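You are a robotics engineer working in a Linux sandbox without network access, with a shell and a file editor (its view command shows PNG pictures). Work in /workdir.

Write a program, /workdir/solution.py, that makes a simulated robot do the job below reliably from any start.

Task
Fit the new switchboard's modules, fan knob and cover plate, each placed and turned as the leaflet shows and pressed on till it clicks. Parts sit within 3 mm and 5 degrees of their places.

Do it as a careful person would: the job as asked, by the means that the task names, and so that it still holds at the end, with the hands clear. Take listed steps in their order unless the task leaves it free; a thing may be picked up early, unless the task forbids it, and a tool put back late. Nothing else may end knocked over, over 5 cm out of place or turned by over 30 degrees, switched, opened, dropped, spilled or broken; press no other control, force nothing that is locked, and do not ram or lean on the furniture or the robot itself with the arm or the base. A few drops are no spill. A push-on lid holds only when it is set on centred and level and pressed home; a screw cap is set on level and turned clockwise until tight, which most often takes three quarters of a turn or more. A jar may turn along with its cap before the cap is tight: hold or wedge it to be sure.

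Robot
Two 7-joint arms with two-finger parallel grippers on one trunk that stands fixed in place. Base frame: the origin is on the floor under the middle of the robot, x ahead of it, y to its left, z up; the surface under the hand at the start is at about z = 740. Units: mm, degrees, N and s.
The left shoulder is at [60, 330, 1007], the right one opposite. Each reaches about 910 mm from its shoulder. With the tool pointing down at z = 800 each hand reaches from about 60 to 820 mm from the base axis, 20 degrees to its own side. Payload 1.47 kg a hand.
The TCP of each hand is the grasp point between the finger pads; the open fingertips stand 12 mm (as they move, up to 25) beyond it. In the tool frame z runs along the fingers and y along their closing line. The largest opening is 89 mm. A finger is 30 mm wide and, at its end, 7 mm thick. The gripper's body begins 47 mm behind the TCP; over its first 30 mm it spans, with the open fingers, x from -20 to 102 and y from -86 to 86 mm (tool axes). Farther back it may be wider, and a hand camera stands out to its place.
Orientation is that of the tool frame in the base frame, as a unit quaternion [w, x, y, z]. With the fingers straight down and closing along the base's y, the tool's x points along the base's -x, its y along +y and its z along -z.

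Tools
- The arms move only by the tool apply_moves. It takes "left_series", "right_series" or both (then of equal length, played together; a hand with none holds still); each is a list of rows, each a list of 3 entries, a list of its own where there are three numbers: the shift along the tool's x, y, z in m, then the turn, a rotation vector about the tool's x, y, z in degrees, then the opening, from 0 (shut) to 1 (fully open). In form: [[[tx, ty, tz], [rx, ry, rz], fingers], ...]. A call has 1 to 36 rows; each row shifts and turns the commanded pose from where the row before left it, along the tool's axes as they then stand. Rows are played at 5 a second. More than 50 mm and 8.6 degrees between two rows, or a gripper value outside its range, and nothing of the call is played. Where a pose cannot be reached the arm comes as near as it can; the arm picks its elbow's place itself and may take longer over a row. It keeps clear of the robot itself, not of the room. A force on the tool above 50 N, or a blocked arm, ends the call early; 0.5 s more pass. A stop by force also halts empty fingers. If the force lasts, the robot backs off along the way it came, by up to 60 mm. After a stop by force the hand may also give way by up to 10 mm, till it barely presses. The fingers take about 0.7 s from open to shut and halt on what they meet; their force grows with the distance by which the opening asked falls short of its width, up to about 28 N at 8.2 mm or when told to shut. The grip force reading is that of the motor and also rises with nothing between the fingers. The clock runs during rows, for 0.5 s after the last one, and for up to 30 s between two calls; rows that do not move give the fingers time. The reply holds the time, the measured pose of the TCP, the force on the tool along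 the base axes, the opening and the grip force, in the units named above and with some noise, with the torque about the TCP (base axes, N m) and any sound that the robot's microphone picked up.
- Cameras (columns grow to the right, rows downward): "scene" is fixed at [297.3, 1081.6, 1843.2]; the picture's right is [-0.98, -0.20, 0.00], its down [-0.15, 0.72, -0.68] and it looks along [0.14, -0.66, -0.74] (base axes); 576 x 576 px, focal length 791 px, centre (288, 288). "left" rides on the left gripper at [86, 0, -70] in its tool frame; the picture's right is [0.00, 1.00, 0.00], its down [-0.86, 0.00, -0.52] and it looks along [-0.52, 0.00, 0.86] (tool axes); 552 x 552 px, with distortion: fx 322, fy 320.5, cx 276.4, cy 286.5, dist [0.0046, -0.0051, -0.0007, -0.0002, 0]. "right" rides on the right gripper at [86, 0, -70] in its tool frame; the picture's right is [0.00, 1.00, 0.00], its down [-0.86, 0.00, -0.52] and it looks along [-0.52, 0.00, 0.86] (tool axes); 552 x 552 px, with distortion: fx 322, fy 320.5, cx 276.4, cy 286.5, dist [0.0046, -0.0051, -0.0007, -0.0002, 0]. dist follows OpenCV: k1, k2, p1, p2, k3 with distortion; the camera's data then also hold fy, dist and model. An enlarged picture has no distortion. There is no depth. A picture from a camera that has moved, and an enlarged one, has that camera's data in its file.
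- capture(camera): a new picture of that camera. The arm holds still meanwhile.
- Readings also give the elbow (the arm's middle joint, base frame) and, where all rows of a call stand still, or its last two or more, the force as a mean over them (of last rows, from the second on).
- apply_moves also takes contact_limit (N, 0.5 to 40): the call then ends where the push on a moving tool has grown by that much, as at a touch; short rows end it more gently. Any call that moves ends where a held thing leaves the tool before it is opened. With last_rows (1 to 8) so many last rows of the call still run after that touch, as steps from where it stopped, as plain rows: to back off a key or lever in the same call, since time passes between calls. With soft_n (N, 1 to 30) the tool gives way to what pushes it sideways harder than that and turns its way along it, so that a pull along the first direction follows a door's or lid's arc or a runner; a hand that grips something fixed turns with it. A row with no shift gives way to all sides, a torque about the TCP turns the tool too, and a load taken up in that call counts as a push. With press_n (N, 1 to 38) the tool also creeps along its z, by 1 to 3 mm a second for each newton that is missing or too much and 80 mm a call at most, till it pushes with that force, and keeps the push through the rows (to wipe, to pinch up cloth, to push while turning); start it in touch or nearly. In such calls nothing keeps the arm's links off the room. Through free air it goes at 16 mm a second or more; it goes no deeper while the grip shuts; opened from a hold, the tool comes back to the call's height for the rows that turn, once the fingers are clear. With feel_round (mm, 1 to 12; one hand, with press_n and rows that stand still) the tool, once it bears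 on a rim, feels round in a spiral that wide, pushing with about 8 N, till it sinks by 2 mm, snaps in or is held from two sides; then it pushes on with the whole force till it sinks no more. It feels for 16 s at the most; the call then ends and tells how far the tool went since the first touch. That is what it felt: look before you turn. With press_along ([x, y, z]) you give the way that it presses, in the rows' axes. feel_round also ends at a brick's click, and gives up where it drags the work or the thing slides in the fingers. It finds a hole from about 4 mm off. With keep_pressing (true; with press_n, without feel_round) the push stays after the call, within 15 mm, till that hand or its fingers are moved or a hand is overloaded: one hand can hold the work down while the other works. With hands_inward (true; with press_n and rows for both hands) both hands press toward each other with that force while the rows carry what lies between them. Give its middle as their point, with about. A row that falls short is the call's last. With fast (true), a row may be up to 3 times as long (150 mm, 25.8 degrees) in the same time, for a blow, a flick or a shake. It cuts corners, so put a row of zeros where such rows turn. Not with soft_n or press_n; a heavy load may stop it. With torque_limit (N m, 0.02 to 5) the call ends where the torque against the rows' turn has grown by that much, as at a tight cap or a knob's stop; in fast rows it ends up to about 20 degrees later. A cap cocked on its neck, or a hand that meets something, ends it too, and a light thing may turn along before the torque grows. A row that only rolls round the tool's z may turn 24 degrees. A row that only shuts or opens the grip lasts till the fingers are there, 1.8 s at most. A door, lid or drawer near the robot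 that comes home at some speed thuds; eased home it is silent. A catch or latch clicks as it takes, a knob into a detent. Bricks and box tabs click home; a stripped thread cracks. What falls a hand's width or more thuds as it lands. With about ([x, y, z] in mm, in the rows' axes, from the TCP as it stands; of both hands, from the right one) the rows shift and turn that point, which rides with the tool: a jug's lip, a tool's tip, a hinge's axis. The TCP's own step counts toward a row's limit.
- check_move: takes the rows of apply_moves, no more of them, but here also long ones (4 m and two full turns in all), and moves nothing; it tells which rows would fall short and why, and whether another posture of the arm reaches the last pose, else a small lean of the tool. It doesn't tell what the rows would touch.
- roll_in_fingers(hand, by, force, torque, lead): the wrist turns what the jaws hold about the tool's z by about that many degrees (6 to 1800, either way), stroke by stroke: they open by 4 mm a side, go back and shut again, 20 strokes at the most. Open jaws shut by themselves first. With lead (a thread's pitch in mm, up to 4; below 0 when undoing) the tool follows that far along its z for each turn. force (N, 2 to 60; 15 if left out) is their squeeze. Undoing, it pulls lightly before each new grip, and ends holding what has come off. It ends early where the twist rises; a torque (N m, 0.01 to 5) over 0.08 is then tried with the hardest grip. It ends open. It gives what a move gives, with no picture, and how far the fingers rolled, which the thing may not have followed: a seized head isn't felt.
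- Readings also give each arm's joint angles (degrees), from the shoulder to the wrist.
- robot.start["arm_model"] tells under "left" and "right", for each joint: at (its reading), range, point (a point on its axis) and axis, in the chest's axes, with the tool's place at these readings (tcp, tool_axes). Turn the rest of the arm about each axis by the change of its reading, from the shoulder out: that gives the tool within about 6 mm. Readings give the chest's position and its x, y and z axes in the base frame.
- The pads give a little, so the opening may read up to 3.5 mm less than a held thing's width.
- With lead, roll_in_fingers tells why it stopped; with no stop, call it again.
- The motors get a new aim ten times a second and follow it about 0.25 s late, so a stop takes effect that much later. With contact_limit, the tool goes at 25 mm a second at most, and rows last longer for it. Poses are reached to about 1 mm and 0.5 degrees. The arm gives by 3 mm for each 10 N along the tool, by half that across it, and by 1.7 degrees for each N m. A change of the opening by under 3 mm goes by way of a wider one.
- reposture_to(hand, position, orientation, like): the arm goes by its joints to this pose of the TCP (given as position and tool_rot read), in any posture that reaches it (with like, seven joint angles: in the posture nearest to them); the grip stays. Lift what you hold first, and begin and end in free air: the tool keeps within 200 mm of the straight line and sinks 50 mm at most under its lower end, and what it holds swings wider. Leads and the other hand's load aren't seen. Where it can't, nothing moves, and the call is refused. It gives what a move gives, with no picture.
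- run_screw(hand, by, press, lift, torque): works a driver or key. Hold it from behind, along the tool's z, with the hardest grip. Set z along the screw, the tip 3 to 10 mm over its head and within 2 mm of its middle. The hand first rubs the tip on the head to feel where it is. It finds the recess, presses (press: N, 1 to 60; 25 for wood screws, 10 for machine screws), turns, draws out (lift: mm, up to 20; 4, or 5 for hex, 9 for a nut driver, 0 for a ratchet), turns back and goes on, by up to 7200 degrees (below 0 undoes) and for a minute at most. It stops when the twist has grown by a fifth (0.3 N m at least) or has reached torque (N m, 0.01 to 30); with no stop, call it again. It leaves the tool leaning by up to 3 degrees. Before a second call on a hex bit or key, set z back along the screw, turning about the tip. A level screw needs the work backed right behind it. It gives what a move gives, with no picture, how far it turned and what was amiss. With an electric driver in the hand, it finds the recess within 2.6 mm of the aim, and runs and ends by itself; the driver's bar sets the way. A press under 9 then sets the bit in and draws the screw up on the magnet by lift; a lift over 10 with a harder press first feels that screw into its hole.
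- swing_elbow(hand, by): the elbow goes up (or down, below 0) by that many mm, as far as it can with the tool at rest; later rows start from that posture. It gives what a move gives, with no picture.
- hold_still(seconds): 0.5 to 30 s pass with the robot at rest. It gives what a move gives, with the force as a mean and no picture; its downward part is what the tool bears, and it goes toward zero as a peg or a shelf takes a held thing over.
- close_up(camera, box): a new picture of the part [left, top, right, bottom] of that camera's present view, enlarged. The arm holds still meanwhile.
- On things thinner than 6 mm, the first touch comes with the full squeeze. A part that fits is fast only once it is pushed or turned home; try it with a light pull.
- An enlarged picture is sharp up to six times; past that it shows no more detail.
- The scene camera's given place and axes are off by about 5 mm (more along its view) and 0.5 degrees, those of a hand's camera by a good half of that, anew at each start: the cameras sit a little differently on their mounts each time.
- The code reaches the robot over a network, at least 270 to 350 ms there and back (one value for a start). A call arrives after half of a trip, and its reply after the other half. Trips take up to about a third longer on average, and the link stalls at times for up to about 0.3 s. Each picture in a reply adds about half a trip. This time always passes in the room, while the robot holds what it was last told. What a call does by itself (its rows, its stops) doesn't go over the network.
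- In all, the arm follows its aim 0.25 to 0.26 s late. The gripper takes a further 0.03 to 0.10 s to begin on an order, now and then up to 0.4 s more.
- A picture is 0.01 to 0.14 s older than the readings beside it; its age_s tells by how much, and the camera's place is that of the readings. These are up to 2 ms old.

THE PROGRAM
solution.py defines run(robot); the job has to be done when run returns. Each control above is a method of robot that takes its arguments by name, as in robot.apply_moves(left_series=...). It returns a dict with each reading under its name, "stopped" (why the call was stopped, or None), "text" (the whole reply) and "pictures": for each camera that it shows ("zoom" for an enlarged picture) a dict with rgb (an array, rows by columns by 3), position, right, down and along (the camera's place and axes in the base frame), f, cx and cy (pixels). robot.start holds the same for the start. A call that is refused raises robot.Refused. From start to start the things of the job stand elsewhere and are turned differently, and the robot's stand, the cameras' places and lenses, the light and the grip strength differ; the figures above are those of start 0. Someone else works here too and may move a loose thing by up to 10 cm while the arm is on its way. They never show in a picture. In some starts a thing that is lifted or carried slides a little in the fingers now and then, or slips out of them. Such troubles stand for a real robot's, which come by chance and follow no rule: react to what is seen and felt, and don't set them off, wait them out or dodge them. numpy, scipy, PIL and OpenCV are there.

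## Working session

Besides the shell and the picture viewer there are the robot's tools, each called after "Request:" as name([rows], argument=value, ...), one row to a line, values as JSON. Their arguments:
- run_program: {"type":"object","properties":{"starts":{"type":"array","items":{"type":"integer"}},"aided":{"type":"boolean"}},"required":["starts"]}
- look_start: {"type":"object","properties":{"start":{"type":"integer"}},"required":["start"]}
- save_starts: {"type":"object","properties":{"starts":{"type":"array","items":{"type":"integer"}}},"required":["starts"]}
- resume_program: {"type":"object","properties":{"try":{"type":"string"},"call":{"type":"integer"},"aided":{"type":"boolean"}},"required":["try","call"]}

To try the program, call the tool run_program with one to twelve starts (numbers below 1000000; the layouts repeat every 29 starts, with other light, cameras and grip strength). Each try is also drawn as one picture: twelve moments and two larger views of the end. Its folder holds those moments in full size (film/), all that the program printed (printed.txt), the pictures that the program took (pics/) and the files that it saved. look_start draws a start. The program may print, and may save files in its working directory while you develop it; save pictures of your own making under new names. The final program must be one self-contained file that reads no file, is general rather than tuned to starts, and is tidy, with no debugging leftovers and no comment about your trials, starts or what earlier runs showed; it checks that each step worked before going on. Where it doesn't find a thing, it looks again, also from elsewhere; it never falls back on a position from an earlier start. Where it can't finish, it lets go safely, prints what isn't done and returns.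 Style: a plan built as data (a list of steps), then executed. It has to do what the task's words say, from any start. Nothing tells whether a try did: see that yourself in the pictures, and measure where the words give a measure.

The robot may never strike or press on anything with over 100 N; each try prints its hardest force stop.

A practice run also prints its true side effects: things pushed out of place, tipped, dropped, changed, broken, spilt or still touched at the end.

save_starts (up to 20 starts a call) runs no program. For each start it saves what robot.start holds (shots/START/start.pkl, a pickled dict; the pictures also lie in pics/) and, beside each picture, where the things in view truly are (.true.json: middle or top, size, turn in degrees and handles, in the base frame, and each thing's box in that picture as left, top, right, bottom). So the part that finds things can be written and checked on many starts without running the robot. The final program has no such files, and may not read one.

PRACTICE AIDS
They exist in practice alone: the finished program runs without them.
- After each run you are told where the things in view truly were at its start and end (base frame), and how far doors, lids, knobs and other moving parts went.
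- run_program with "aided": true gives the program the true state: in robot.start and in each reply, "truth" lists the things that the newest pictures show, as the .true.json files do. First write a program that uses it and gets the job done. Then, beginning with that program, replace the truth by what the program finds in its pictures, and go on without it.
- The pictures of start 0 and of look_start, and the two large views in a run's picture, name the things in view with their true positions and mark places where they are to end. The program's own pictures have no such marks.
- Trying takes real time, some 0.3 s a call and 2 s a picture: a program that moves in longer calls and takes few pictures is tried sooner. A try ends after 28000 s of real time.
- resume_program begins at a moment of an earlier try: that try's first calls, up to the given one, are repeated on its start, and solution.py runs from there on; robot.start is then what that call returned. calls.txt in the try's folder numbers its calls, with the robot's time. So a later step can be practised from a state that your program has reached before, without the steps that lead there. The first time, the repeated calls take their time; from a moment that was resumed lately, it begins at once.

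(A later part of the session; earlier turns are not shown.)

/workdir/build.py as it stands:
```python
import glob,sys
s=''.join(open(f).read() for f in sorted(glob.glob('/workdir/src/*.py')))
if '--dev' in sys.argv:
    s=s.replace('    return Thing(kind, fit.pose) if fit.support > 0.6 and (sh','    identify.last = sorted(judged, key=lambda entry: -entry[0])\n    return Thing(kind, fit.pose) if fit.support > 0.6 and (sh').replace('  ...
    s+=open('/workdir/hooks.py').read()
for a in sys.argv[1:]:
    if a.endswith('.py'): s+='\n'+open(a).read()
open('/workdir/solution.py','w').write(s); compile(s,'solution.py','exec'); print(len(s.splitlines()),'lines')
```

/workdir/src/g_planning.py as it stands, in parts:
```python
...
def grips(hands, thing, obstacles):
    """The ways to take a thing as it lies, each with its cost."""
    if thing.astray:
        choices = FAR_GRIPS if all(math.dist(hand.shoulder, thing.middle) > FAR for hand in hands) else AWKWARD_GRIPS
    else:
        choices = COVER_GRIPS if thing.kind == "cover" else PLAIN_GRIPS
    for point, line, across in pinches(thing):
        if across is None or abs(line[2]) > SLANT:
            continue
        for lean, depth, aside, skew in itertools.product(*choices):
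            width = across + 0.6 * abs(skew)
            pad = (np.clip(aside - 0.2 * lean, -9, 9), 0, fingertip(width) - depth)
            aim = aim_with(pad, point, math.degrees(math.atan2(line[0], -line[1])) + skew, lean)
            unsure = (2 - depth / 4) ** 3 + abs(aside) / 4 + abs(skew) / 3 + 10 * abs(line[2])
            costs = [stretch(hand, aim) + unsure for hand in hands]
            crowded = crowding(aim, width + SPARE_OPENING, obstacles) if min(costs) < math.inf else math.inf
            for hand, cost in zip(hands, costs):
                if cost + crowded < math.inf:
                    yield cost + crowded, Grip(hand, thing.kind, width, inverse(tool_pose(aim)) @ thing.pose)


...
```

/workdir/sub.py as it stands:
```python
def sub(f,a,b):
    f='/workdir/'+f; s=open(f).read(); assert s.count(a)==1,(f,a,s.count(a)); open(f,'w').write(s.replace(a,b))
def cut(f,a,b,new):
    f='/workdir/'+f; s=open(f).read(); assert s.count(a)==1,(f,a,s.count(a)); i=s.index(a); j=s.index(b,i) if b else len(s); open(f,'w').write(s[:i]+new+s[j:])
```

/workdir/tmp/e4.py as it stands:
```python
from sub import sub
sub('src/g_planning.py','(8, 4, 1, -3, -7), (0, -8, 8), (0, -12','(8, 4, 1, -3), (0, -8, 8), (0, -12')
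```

```bash
cd /workdir && cat > tmp/e5.py <<'E'
from sub import sub
sub('src/g_planning.py','            width = across + 0.6 * abs(skew)\n','            width = across + 0.6 * abs(skew)   # askew, a part takes more room till the fingers have turned it square\n')
E
./py tmp/e5.py && python3 build.py && cp solution.py tmp/final_v3.py && rm -rf tmp/src_042 && cp -r src tmp/src_042 && md5sum solution.py && awk 'length>125' solution.py | wc -l && (python3 -m pyflakes solution.py 2>&1 | head); grep -nE "open\(|pickle|truth|start [0-9]|_log" solution.py; rm -f runs/04[01]_*/p*.pkl
```

```text
1874 lines
e252a765a0c9cd04048cc082fe26919e  solution.py
0
python3.13: No module named pyflakes
```

Request:
run_program(starts=[5830,5831,5832,5833,5834,5835,5836,5837,5838,5839])

```text
start 5830: the program ran to its end; ended at 815 s after 430 calls; force stops 0; side effects: none; picture: runs/042_start5830/film.png
truly, at the start (base frame, mm): grid box middle [696.0, 124.0, 767.0], turned -91.0 degrees; rocker module middle [856.0, -196.0, 756.0], turned -111.0 degrees; rocker module middle [772.0, -122.0, 760.0], turned 98.0 degrees; rocker module middle [676.0, -408.0, 756.0], turned -113.0 degrees; rocker module middle [534.0, 124.0, 756.0], turned 86.0 degrees; regulator module middle [820.0, -389.0, 760.0], turned 107.0 degrees; indicator module middle [593.0, -165.0, 760.0], turned 81.0 degrees; socket module middle [743.0, -240.0, 759.0], turned -120.0 degrees; power module middle [683.0, -109.0, 760.0], turned 179.0 degrees; charger module middle [498.0, -160.0, 755.0], turned 1.0 degrees; blank module middle [495.0, 12.0, 755.0], turned -76.0 degrees; fan knob middle [473.0, -71.0, 747.0], turned 121.0 degrees; cover plate middle [611.0, 429.0, 756.0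], turned 33.0 degrees; module tray middle [665.0, -190.0, 745.0], turned -90.0 degrees
truly, at the end (base frame, mm): grid box middle [696.0, 124.0, 767.0], turned -91.0 degrees; rocker module middle [731.0, 135.0, 790.0], turned -91.0 degrees; rocker module middle [731.0, 157.0, 791.0], turned -90.0 degrees; rocker module middle [731.0, 112.0, 790.0], turned -91.0 degrees; rocker module middle [731.0, 180.0, 790.0], turned -90.0 degrees; regulator module middle [730.0, 79.0, 794.0], turned -91.0 degrees; indicator module middle [662.0, 180.0, 791.0], turned 89.0 degrees; socket module middle [662.0, 147.0, 789.0], turned -90.0 degrees; power module middle [662.0, 113.0, 790.0], turned -91.0 degrees; charger module middle [661.0, 91.0, 789.0], turned -91.0 degrees; blank module middle [661.0, 68.0, 789.0], turned -91.0 degrees; fan knob middle [730.0, 79.0, 811.0], turned -91.0 degrees; cover plate middle [696.0, 124.0, 798.0], turned -91.0 degrees; cover tray middle [651.0, 449.0, 746.0], turned -82.0 degrees
All parts are fitted.

start 5831: the program ran to its end; ended at 694 s after 357 calls; force stops 0; side effects: none; picture: runs/042_start5831/film.png
truly, at the start (base frame, mm): grid box middle [683.0, 54.0, 767.0], turned -89.0 degrees; rocker module middle [771.0, -259.0, 760.0], turned -155.0 degrees; rocker module middle [629.0, -428.0, 756.0], turned -176.0 degrees; rocker module middle [566.0, -197.0, 760.0], turned 33.0 degrees; rocker module middle [698.0, -141.0, 760.0], turned -19.0 degrees; regulator module middle [841.0, -260.0, 760.0], turned 133.0 degrees; indicator module middle [600.0, -338.0, 760.0], turned 65.0 degrees; socket module middle [723.0, -428.0, 755.0], turned -108.0 degrees; power module middle [527.0,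 -44.0, 756.0], turned 81.0 degrees; charger module middle [822.0, -197.0, 755.0], turned 91.0 degrees; blank module middle [484.0, -238.0, 755.0], turned 67.0 degrees; fan knob middle [480.0, -111.0, 747.0], turned -93.0 degrees; cover plate middle [626.0, 370.0, 756.0], turned -168.0 degrees; module tray middle [665.0, -240.0, 745.0], turned -90.0 degrees
truly, at the end (base frame, mm): grid box middle [683.0, 54.0, 767.0], turned -89.0 degrees; rocker module middle [717.0, 88.0, 790.0], turned -89.0 degrees; rocker module middle [718.0, 66.0, 790.0], turned -89.0 degrees; rocker module middle [718.0, 43.0, 790.0], turned -88.0 degrees; rocker module middle [717.0, 111.0, 790.0], turned -89.0 degrees; regulator module middle [719.0, 10.0, 794.0], turned -89.0 degrees; indicator module middle [648.0, 109.0, 790.0], turned 91.0 degrees; socket module middle [648.0, 75.0, 789.0], turned -88.0 degrees; power module middle [650.0, 42.0, 790.0], turned -89.0 degrees; charger module middle [650.0, 19.0, 789.0], turned -88.0 degrees; blank module middle [651.0, -3.0, 789.0], turned 91.0 degrees; fan knob middle [719.0, 10.0, 811.0], turned -90.0 degrees; cover plate middle [683.0, 54.0, 798.0], turned 91.0 degrees; cover tray middle [686.0, 392.0, 746.0], turned -89.0 degrees
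All parts are fitted.

start 5832: the program ran to its end; ended at 684 s after 349 calls; force stops 0; side effects: none; picture: runs/042_start5832/film.png
truly, at the start (base frame, mm): grid box middle [615.0, 76.0, 767.0], turned -92.0 degrees; rocker module middle [507.0, -231.0, 760.0], turned -86.0 degrees; rocker module middle [701.0, -293.0, 760.0], turned 10.0 degrees; rocker module middle [768.0, -104.0, 756.0], turned -5.0 degrees; rocker module middle [514.0, -126.0, 760.0], turned -98.0 degrees; regulator module middle [635.0, -265.0, 764.0], turned 109.0 degrees; indicator module middle [665.0, -148.0, 760.0], turned -129.0 degrees; socket module middle [792.0, -299.0, 755.0], turned -7.0 degrees; power module middle [434.0, -93.0, 756.0], turned 46.0 degrees; charger module middle [442.0, -230.0, 755.0], turned 9.0 degrees; blank module middle [491.0, -424.0, 755.0], turned 89.0 degrees; fan knob middle [603.0, -431.0, 747.0], turned -80.0 degrees; cover plate middle [564.0, 419.0, 756.0], turned 64.0 degrees; cover tray middle [591.0, 395.0, 746.0], turned -87.0 degrees
truly, at the end (base frame, mm): grid box middle [615.0, 76.0, 767.0], turned -92.0 degrees; rocker module middle [651.0, 109.0, 790.0], turned -92.0 degrees; rocker module middle [651.0, 87.0, 790.0], turned -92.0 degrees; rocker module middle [650.0, 64.0, 790.0], turned -92.0 degrees; rocker module middle [652.0, 132.0, 790.0], turned -92.0 degrees; regulator module middle [648.0, 30.0, 794.0], turned -92.0 degrees; indicator module middle [583.0, 134.0, 790.0], turned -92.0 degrees; socket module middle [582.0, 100.0, 789.0], turned -92.0 degrees; power module middle [581.0, 66.0, 790.0], turned -92.0 degrees; charger module middle [580.0, 44.0, 789.0], turned 88.0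 degrees; blank module middle [580.0, 21.0, 789.0], turned -92.0 degrees; fan knob middle [648.0, 30.0, 811.0], turned -93.0 degrees; cover plate middle [615.0, 76.0, 798.0], turned -92.0 degrees; cover tray middle [591.0, 395.0, 746.0], turned -87.0 degrees; module tray middle [615.0, -240.0, 745.0], turned -90.0 degrees
truly, parts that move: pink mailer right inner wall turns from 90 (shut) to 0 (open) degrees: 0 at the start, 0 to 0 on the way, 0 at the end
All parts are fitted.

start 5833: the program ran to its end; ended at 1033 s after 569 calls; force stops 0; side effects: none; picture: runs/042_start5833/film.png
truly, at the start (base frame, mm): grid box middle [733.0, 103.0, 767.0], turned -175.0 degrees; rocker module middle [726.0, -69.0, 756.0], turned -12.0 degrees; rocker module middle [889.0, -282.0, 756.0], turned 126.0 degrees; rocker module middle [607.0, -152.0, 760.0], turned 25.0 degrees; rocker module middle [775.0, -253.0, 760.0], turned -178.0 degrees; regulator module middle [757.0, -328.0, 764.0], turned -83.0 degrees; indicator module middle [772.0, -424.0, 756.0], turned 55.0 degrees; socket module middle [682.0, -468.0, 755.0], turned -75.0 degrees; power module middle [741.0, -155.0, 760.0], turned -78.0 degrees; charger module middle [531.0, -198.0, 755.0], turned 169.0 degrees; blank module middle [565.0, -439.0, 755.0], turned -85.0 degrees; fan knob middle [538.0, -297.0, 747.0], turned 17.0 degrees; cover plate middle [675.0, 444.0, 756.0], turned 93.0 degrees; module tray middle [715.0, -240.0, 745.0], turned -90.0 degrees
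truly, at the end (base frame, mm): grid box middle [734.0, 103.0, 767.0], turned -175.0 degrees; rocker module middle [748.0, 69.0, 790.0], turned -176.0 degrees; rocker module middle [725.0, 67.0, 790.0], turned -175.0 degrees; rocker module middle [770.0, 71.0, 790.0], turned -176.0 degrees; rocker module middle [792.0, 73.0, 790.0], turned -176.0 degrees; regulator module middle [692.0, 65.0, 794.0], turned -175.0 degrees; indicator module middle [787.0, 141.0, 790.0], turned -176.0 degrees; socket module middle [753.0, 139.0, 789.0], turned -175.0 degrees; power module middle [720.0, 136.0, 790.0], turned -175.0 degrees; charger module middle [697.0, 134.0, 789.0], turned -175.0 degrees; blank module middle [675.0, 133.0, 789.0], turned 4.0 degrees; fan knob middle [692.0, 65.0, 811.0], turned -174.0 degrees; cover plate middle [734.0, 103.0, 798.0], turned -176.0 degrees; cover tray middle [694.0, 384.0, 746.0], turned -109.0 degrees
Trying again: the rocker does not go into its place.
Trying again: the socket has turned in the fingers.
Trying again: the socket slipped from the fingers.
Trying again: the socket cannot be brought to its place.
Trying again: the knob does not point the right way.
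All parts are fitted.

start 5834: the program ran to its end; ended at 723 s after 382 calls; force stops 0; side effects: none; picture: runs/042_start5834/film.png
truly, at the start (base frame, mm): grid box middle [631.0, 125.0, 767.0], turned -91.0 degrees; rocker module middle [532.0, -214.0, 760.0], turned -47.0 degrees; rocker module middle [574.0, -127.0, 760.0], turned 29.0 degrees; rocker module middle [565.0, -382.0, 756.0], turned -87.0 degrees; rocker module middle [668.0, -139.0, 760.0], turned -72.0 degrees; regulator module middle [790.0, -189.0, 760.0], turned 60.0 degrees; indicator module middle [436.0, -265.0, 756.0], turned -14.0 degrees; socket module middle [675.0, -384.0, 755.0], turned 150.0 degrees; power module middle [468.0, 106.0, 756.0], turned -19.0 degrees; charger module middle [437.0, -199.0, 755.0], turned -117.0 degrees; blank module middle [472.0, -47.0, 755.0], turned 125.0 degrees; fan knob middle [453.0, -374.0, 747.0], turned -100.0 degrees; cover plate middle [626.0, 494.0, 756.0], turned -66.0 degrees; module tray middle [615.0, -190.0, 745.0], turned -90.0 degrees; cover tray middle [623.0, 449.0, 746.0], turned -83.0 degrees
truly, at the end (base frame, mm): grid box middle [631.0, 125.0, 767.0], turned -91.0 degrees; rocker module middle [666.0, 158.0, 790.0], turned -91.0 degrees; rocker module middle [666.0, 180.0, 790.0], turned -91.0 degrees; rocker module middle [666.0, 113.0, 790.0], turned -91.0 degrees; rocker module middle [666.0, 135.0, 790.0], turned -91.0 degrees; regulator module middle [665.0, 79.0, 794.0], turned -91.0 degrees; indicator module middle [597.0, 181.0, 790.0], turned -90.0 degrees; socket module middle [597.0, 148.0, 789.0], turned -91.0 degrees; power module middle [597.0, 114.0, 790.0], turned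 -91.0 degrees; charger module middle [596.0, 91.0, 789.0], turned -91.0 degrees; blank module middle [596.0, 69.0, 789.0], turned 89.0 degrees; fan knob middle [665.0, 79.0, 811.0], turned -91.0 degrees; cover plate middle [631.0, 125.0, 798.0], turned -91.0 degrees; cover tray middle [623.0, 449.0, 746.0], turned -83.0 degrees
All parts are fitted.

start 5835: the program ran to its end; ended at 742 s after 385 calls; force stops 0; side effects: none; picture: runs/042_start5835/film.png
truly, at the start (base frame, mm): grid box middle [606.0, 111.0, 767.0], turned -4.0 degrees; rocker module middle [488.0, -77.0, 756.0], turned 153.0 degrees; rocker module middle [605.0, -412.0, 756.0], turned -116.0 degrees; rocker module middle [716.0, -239.0, 760.0], turned -6.0 degrees; rocker module middle [528.0, -456.0, 756.0], turned -80.0 degrees; regulator module middle [638.0, -338.0, 764.0], turned 91.0 degrees; indicator module middle [606.0, -205.0, 760.0], turned -122.0 degrees; socket module middle [807.0, -215.0, 755.0], turned -158.0 degrees; power module middle [767.0, -62.0, 756.0], turned -175.0 degrees; charger module middle [669.0, -421.0, 755.0], turned -170.0 degrees; blank module middle [440.0, -300.0, 755.0], turned -99.0 degrees; fan knob middle [455.0, -241.0, 747.0], turned -166.0 degrees; cover plate middle [558.0, 390.0, 756.0], turned 148.0 degrees; module tray middle [615.0, -240.0, 745.0], turned -90.0 degrees; cover tray middle [606.0, 392.0, 746.0], turned -105.0 degrees
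truly, at the end (base frame, mm): grid box middle [606.0, 111.0, 767.0], turned -4.0 degrees; rocker module middle [597.0, 146.0, 790.0], turned -4.0 degrees; rocker module middle [620.0, 145.0, 790.0], turned -4.0 degrees; rocker module middle [552.0, 150.0, 790.0], turned -4.0 degrees; rocker module middle [575.0, 148.0, 790.0], turned -4.0 degrees; regulator module middle [653.0, 143.0, 794.0], turned -4.0 degrees; indicator module middle [548.0, 81.0, 790.0], turned 176.0 degrees; socket module middle [581.0, 78.0, 789.0], turned -4.0 degrees; power module middle [615.0, 76.0, 790.0], turned -4.0 degrees; charger module middle [637.0, 75.0, 789.0], turned 176.0 degrees; blank module middle [660.0, 73.0, 789.0], turned 176.0 degrees; fan knob middle [653.0, 143.0, 811.0], turned -4.0 degrees; cover plate middle [606.0, 111.0, 798.0], turned 176.0 degrees; cover tray middle [606.0, 392.0, 746.0], turned -105.0 degrees; module tray middle [615.0, -240.0, 745.0], turned -90.0 degrees
All parts are fitted.

start 5836: the program ran to its end; ended at 728 s after 372 calls; force stops 0; side effects: none; picture: runs/042_start5836/film.png
truly, at the start (base frame, mm): grid box middle [679.0, 80.0, 767.0], turned -177.0 degrees; rocker module middle [541.0, -200.0, 756.0], turned 82.0 degrees; rocker module middle [792.0, -453.0, 756.0], turned 156.0 degrees; rocker module middle [691.0, -464.0, 756.0], turned -112.0 degrees; rocker module middle [715.0, -75.0, 756.0], turned -153.0 degrees; regulator module middle [705.0, -149.0, 764.0], turned 24.0 degrees; indicator module middle [700.0, -333.0, 760.0], turned 0.0 degrees; socket module middle [819.0, -339.0, 759.0], turned 17.0 degrees; power module middle [616.0, -214.0, 760.0], turned 34.0 degrees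; charger module middle [542.0, -128.0, 755.0], turned -34.0 degrees; blank module middle [795.0, -253.0, 759.0], turned 150.0 degrees; fan knob middle [579.0, -409.0, 747.0], turned 128.0 degrees; cover plate middle [697.0, 413.0, 756.0], turned 46.0 degrees; module tray middle [715.0, -240.0, 745.0], turned -90.0 degrees; cover tray middle [686.0, 373.0, 746.0], turned -115.0 degrees
truly, at the end (base frame, mm): grid box middle [679.0, 80.0, 767.0], turned -177.0 degrees; rocker module middle [737.0, 48.0, 790.0], turned -177.0 degrees; rocker module middle [692.0, 46.0, 790.0], turned -177.0 degrees; rocker module middle [715.0, 47.0, 790.0], turned -177.0 degrees; rocker module middle [670.0, 45.0, 790.0], turned -177.0 degrees; regulator module middle [636.0, 43.0, 794.0], turned -178.0 degrees; indicator module middle [733.0, 118.0, 790.0], turned 3.0 degrees; socket module middle [700.0, 116.0, 789.0], turned -177.0 degrees; power module middle [666.0, 114.0, 791.0], turned -177.0 degrees; charger module middle [644.0, 112.0, 789.0], turned 3.0 degrees; blank module middle [621.0, 112.0, 789.0], turned -177.0 degrees; fan knob middle [636.0, 43.0, 811.0], turned -177.0 degrees; cover plate middle [679.0, 80.0, 798.0], turned 3.0 degrees; cover tray middle [686.0, 373.0, 746.0], turned -115.0 degrees
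All parts are fitted.

start 5837: the program ran to its end; ended at 762 s after 399 calls; force stops 0; side effects: none; picture: runs/042_start5837/film.png
truly, at the start (base frame, mm): grid box middle [630.0, 115.0, 767.0], turned -90.0 degrees; rocker module middle [725.0, -78.0, 760.0], turned -80.0 degrees; rocker module middle [521.0, -289.0, 760.0], turned -74.0 degrees; rocker module middle [442.0, -42.0, 756.0], turned 47.0 degrees; rocker module middle [679.0, -413.0, 756.0], turned -57.0 degrees; regulator module middle [709.0, -146.0, 764.0], turned 96.0 degrees; indicator module middle [557.0, -413.0, 756.0], turned 157.0 degrees; socket module middle [528.0, -165.0, 759.0], turned 75.0 degrees; power module middle [777.0, -271.0, 756.0], turned 8.0 degrees; charger module middle [486.0, 47.0, 755.0], turned 36.0 degrees; blank module middle [435.0, -162.0, 755.0], turned -165.0 degrees; fan knob middle [485.0, 161.0, 747.0], turned -152.0 degrees; cover plate middle [527.0, 427.0, 755.0], turned 170.0 degrees; module tray middle [615.0, -190.0, 745.0], turned -90.0 degrees
truly, at the end (base frame, mm): grid box middle [630.0, 115.0, 767.0], turned -90.0 degrees; rocker module middle [665.0, 126.0, 790.0], turned -90.0 degrees; rocker module middle [665.0, 149.0, 790.0], turned -90.0 degrees; rocker module middle [665.0, 171.0, 790.0], turned -90.0 degrees; rocker module middle [665.0, 104.0, 790.0], turned -90.0 degrees; regulator module middle [665.0, 70.0, 794.0], turned -90.0 degrees; indicator module middle [596.0, 171.0, 790.0], turned -90.0 degrees; socket module middle [596.0, 138.0, 789.0], turned -90.0 degrees; power module middle [596.0, 104.0, 790.0], turned -90.0 degrees; charger module middle [596.0, 81.0, 789.0], turned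 90.0 degrees; blank module middle [596.0, 59.0, 789.0], turned -90.0 degrees; fan knob middle [665.0, 70.0, 811.0], turned -90.0 degrees; cover plate middle [630.0, 115.0, 798.0], turned 90.0 degrees; cover tray middle [607.0, 484.0, 746.0], turned -73.0 degrees
truly, parts that move: pink mailer right inner wall turns from 90 (shut) to 0 (open) degrees: 0 at the start, 0 to 0 on the way, 0 at the end
Trying again: the cover slipped from the fingers.
All parts are fitted.

start 5838: the program ran to its end; ended at 671 s after 356 calls; force stops 0; side effects: none; picture: runs/042_start5838/film.png
truly, at the start (base frame, mm): grid box middle [615.0, -42.0, 767.0], turned -91.0 degrees; rocker module middle [539.0, -422.0, 760.0], turned 120.0 degrees; rocker module middle [622.0, -313.0, 760.0], turned 50.0 degrees; rocker module middle [651.0, -556.0, 756.0], turned 30.0 degrees; rocker module middle [745.0, -528.0, 756.0], turned -174.0 degrees; regulator module middle [812.0, -325.0, 760.0], turned -73.0 degrees; indicator module middle [547.0, -507.0, 756.0], turned -143.0 degrees; socket module middle [543.0, -304.0, 759.0], turned -71.0 degrees; power module middle [445.0, -214.0, 756.0], turned -61.0 degrees; charger module middle [437.0, -110.0, 755.0], turned -46.0 degrees; blank module middle [705.0, -395.0, 759.0], turned -174.0 degrees; fan knob middle [430.0, -313.0, 747.0], turned 154.0 degrees; cover plate middle [544.0, 313.0, 756.0], turned -4.0 degrees; module tray middle [615.0, -340.0, 745.0], turned -90.0 degrees; cover tray middle [618.0, 278.0, 746.0], turned -98.0 degrees
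truly, at the end (base frame, mm): grid box middle [615.0, -42.0, 767.0], turned -91.0 degrees; rocker module middle [650.0, 14.0, 790.0], turned -91.0 degrees; rocker module middle [650.0, -8.0, 790.0], turned -91.0 degrees; rocker module middle [650.0, -31.0, 790.0], turned -91.0 degrees; rocker module middle [649.0, -53.0, 790.0], turned -91.0 degrees; regulator module middle [648.0, -87.0, 794.0], turned -91.0 degrees; indicator module middle [581.0, 15.0, 790.0], turned -91.0 degrees; socket module middle [580.0, -19.0, 789.0], turned -91.0 degrees; power module middle [580.0, -52.0, 790.0], turned -91.0 degrees; charger module middle [580.0, -75.0, 789.0], turned 89.0 degrees; blank module middle [579.0, -97.0, 789.0], turned -91.0 degrees; fan knob middle [648.0, -87.0, 811.0], turned -92.0 degrees; cover plate middle [615.0, -42.0, 798.0], turned 89.0 degrees; module tray middle [615.0, -340.0, 745.0], turned -90.0 degrees; cover tray middle [618.0, 278.0, 746.0], turned -98.0 degrees
Trying again: the cover slipped from the fingers.
All parts are fitted.

start 5839: the program ran to its end; ended at 721 s after 352 calls; force stops 0; side effects: none; picture: runs/042_start5839/film.png
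truly, at the start (base frame, mm): grid box middle [640.0, 106.0, 767.0], turned -90.0 degrees; rocker module middle [583.0, -381.0, 756.0], turned -25.0 degrees; rocker module middle [718.0, -221.0, 760.0], turned -170.0 degrees; rocker module middle [796.0, -274.0, 756.0], turned 68.0 degrees; rocker module middle [610.0, -281.0, 760.0], turned 72.0 degrees; regulator module middle [689.0, -91.0, 764.0], turned 72.0 degrees; indicator module middle [444.0, -241.0, 756.0], turned 78.0 degrees; socket module middle [652.0, -388.0, 755.0], turned 53.0 degrees; power module middle [483.0, 28.0, 756.0], turned 25.0 degrees; charger module middle [537.0, -253.0, 759.0], turned 10.0 degrees; blank module middle [449.0, -177.0, 755.0], turned -14.0 degrees; fan knob middle [493.0, 162.0, 747.0], turned 55.0 degrees; cover plate middle [602.0, 444.0, 756.0], turned 7.0 degrees; module tray middle [615.0, -190.0, 745.0], turned -90.0 degrees
truly, at the end (base frame, mm): grid box middle [640.0, 107.0, 767.0], turned -90.0 degrees; rocker module middle [675.0, 163.0, 790.0], turned -90.0 degrees; rocker module middle [675.0, 140.0, 790.0], turned -90.0 degrees; rocker module middle [675.0, 95.0, 790.0], turned -90.0 degrees; rocker module middle [675.0, 118.0, 790.0], turned -90.0 degrees; regulator module middle [675.0, 61.0, 794.0], turned -90.0 degrees; indicator module middle [606.0, 163.0, 790.0], turned 90.0 degrees; socket module middle [606.0, 129.0, 789.0], turned -90.0 degrees; power module middle [606.0, 95.0, 790.0], turned -90.0 degrees; charger module middle [606.0, 73.0, 789.0], turned 90.0 degrees; blank module middle [606.0, 50.0, 789.0], turned -90.0 degrees; fan knob middle [675.0, 61.0, 811.0], turned -89.0 degrees; cover plate middle [640.0, 107.0, 798.0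], turned -90.0 degrees; cover tray middle [643.0, 436.0, 746.0], turned -101.0 degrees
All parts are fitted.
```

```bash
cd /workdir; cat tmp/end.py; ls runs/042_start5833 runs/042_start5833/film; ./py tmp/end.py 042
```

```text
"""End state of runs from the last truth in the pictures + log summary."""
import re,glob,sys
for f in sorted((g for p in sys.argv[1:] for g in glob.glob('runs/%s_*/printed.txt'%p))):
    L=open(f).read()
    ev=[l for l in L.splitlines() if re.search('Trying again|Stopped|Error|popped|DROP|examine|in mouth.*None|heard: .*pop$|FEEL|BOXSHIFT|LOOK FOR|fitted',l)]
    print(f[5:-12],'relays',L.count('RELAY'),re.findall('real.*',L)); 
    for l in ev[:14]: print('    ',re.sub(' +',' ',l)[:130])
runs/042_start5833:
calls.txt
film
film.png
pics
printed.txt
solution.py

runs/042_start5833/film:
00_0s.png
01_38s.png
02_75s.png
03_116s.png
04_167s.png
05_234s.png
06_337s.png
07_467s.png
08_649s.png
09_764s.png
10_895s.png
11_1033s.png
042_start5830 relays 0 []
     All parts are fitted.
042_start5831 relays 0 []
     All parts are fitted.
042_start5832 relays 0 []
     All parts are fitted.
042_start5833 relays 0 []
     Trying again: the rocker does not go into its place.
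     Trying again: the socket has turned in the fingers.
     Trying again: the socket slipped from the fingers.
     Trying again: the socket cannot be brought to its place.
     Trying again: the knob does not point the right way.
     All parts are fitted.
042_start5834 relays 0 []
     All parts are fitted.
042_start5835 relays 0 []
     All parts are fitted.
042_start5836 relays 0 []
     All parts are fitted.
042_start5837 relays 0 []
     Trying again: the cover slipped from the fingers.
     All parts are fitted.
042_start5838 relays 0 []
     Trying again: the cover slipped from the fingers.
     All parts are fitted.
042_start5839 relays 0 []
     All parts are fitted.
```

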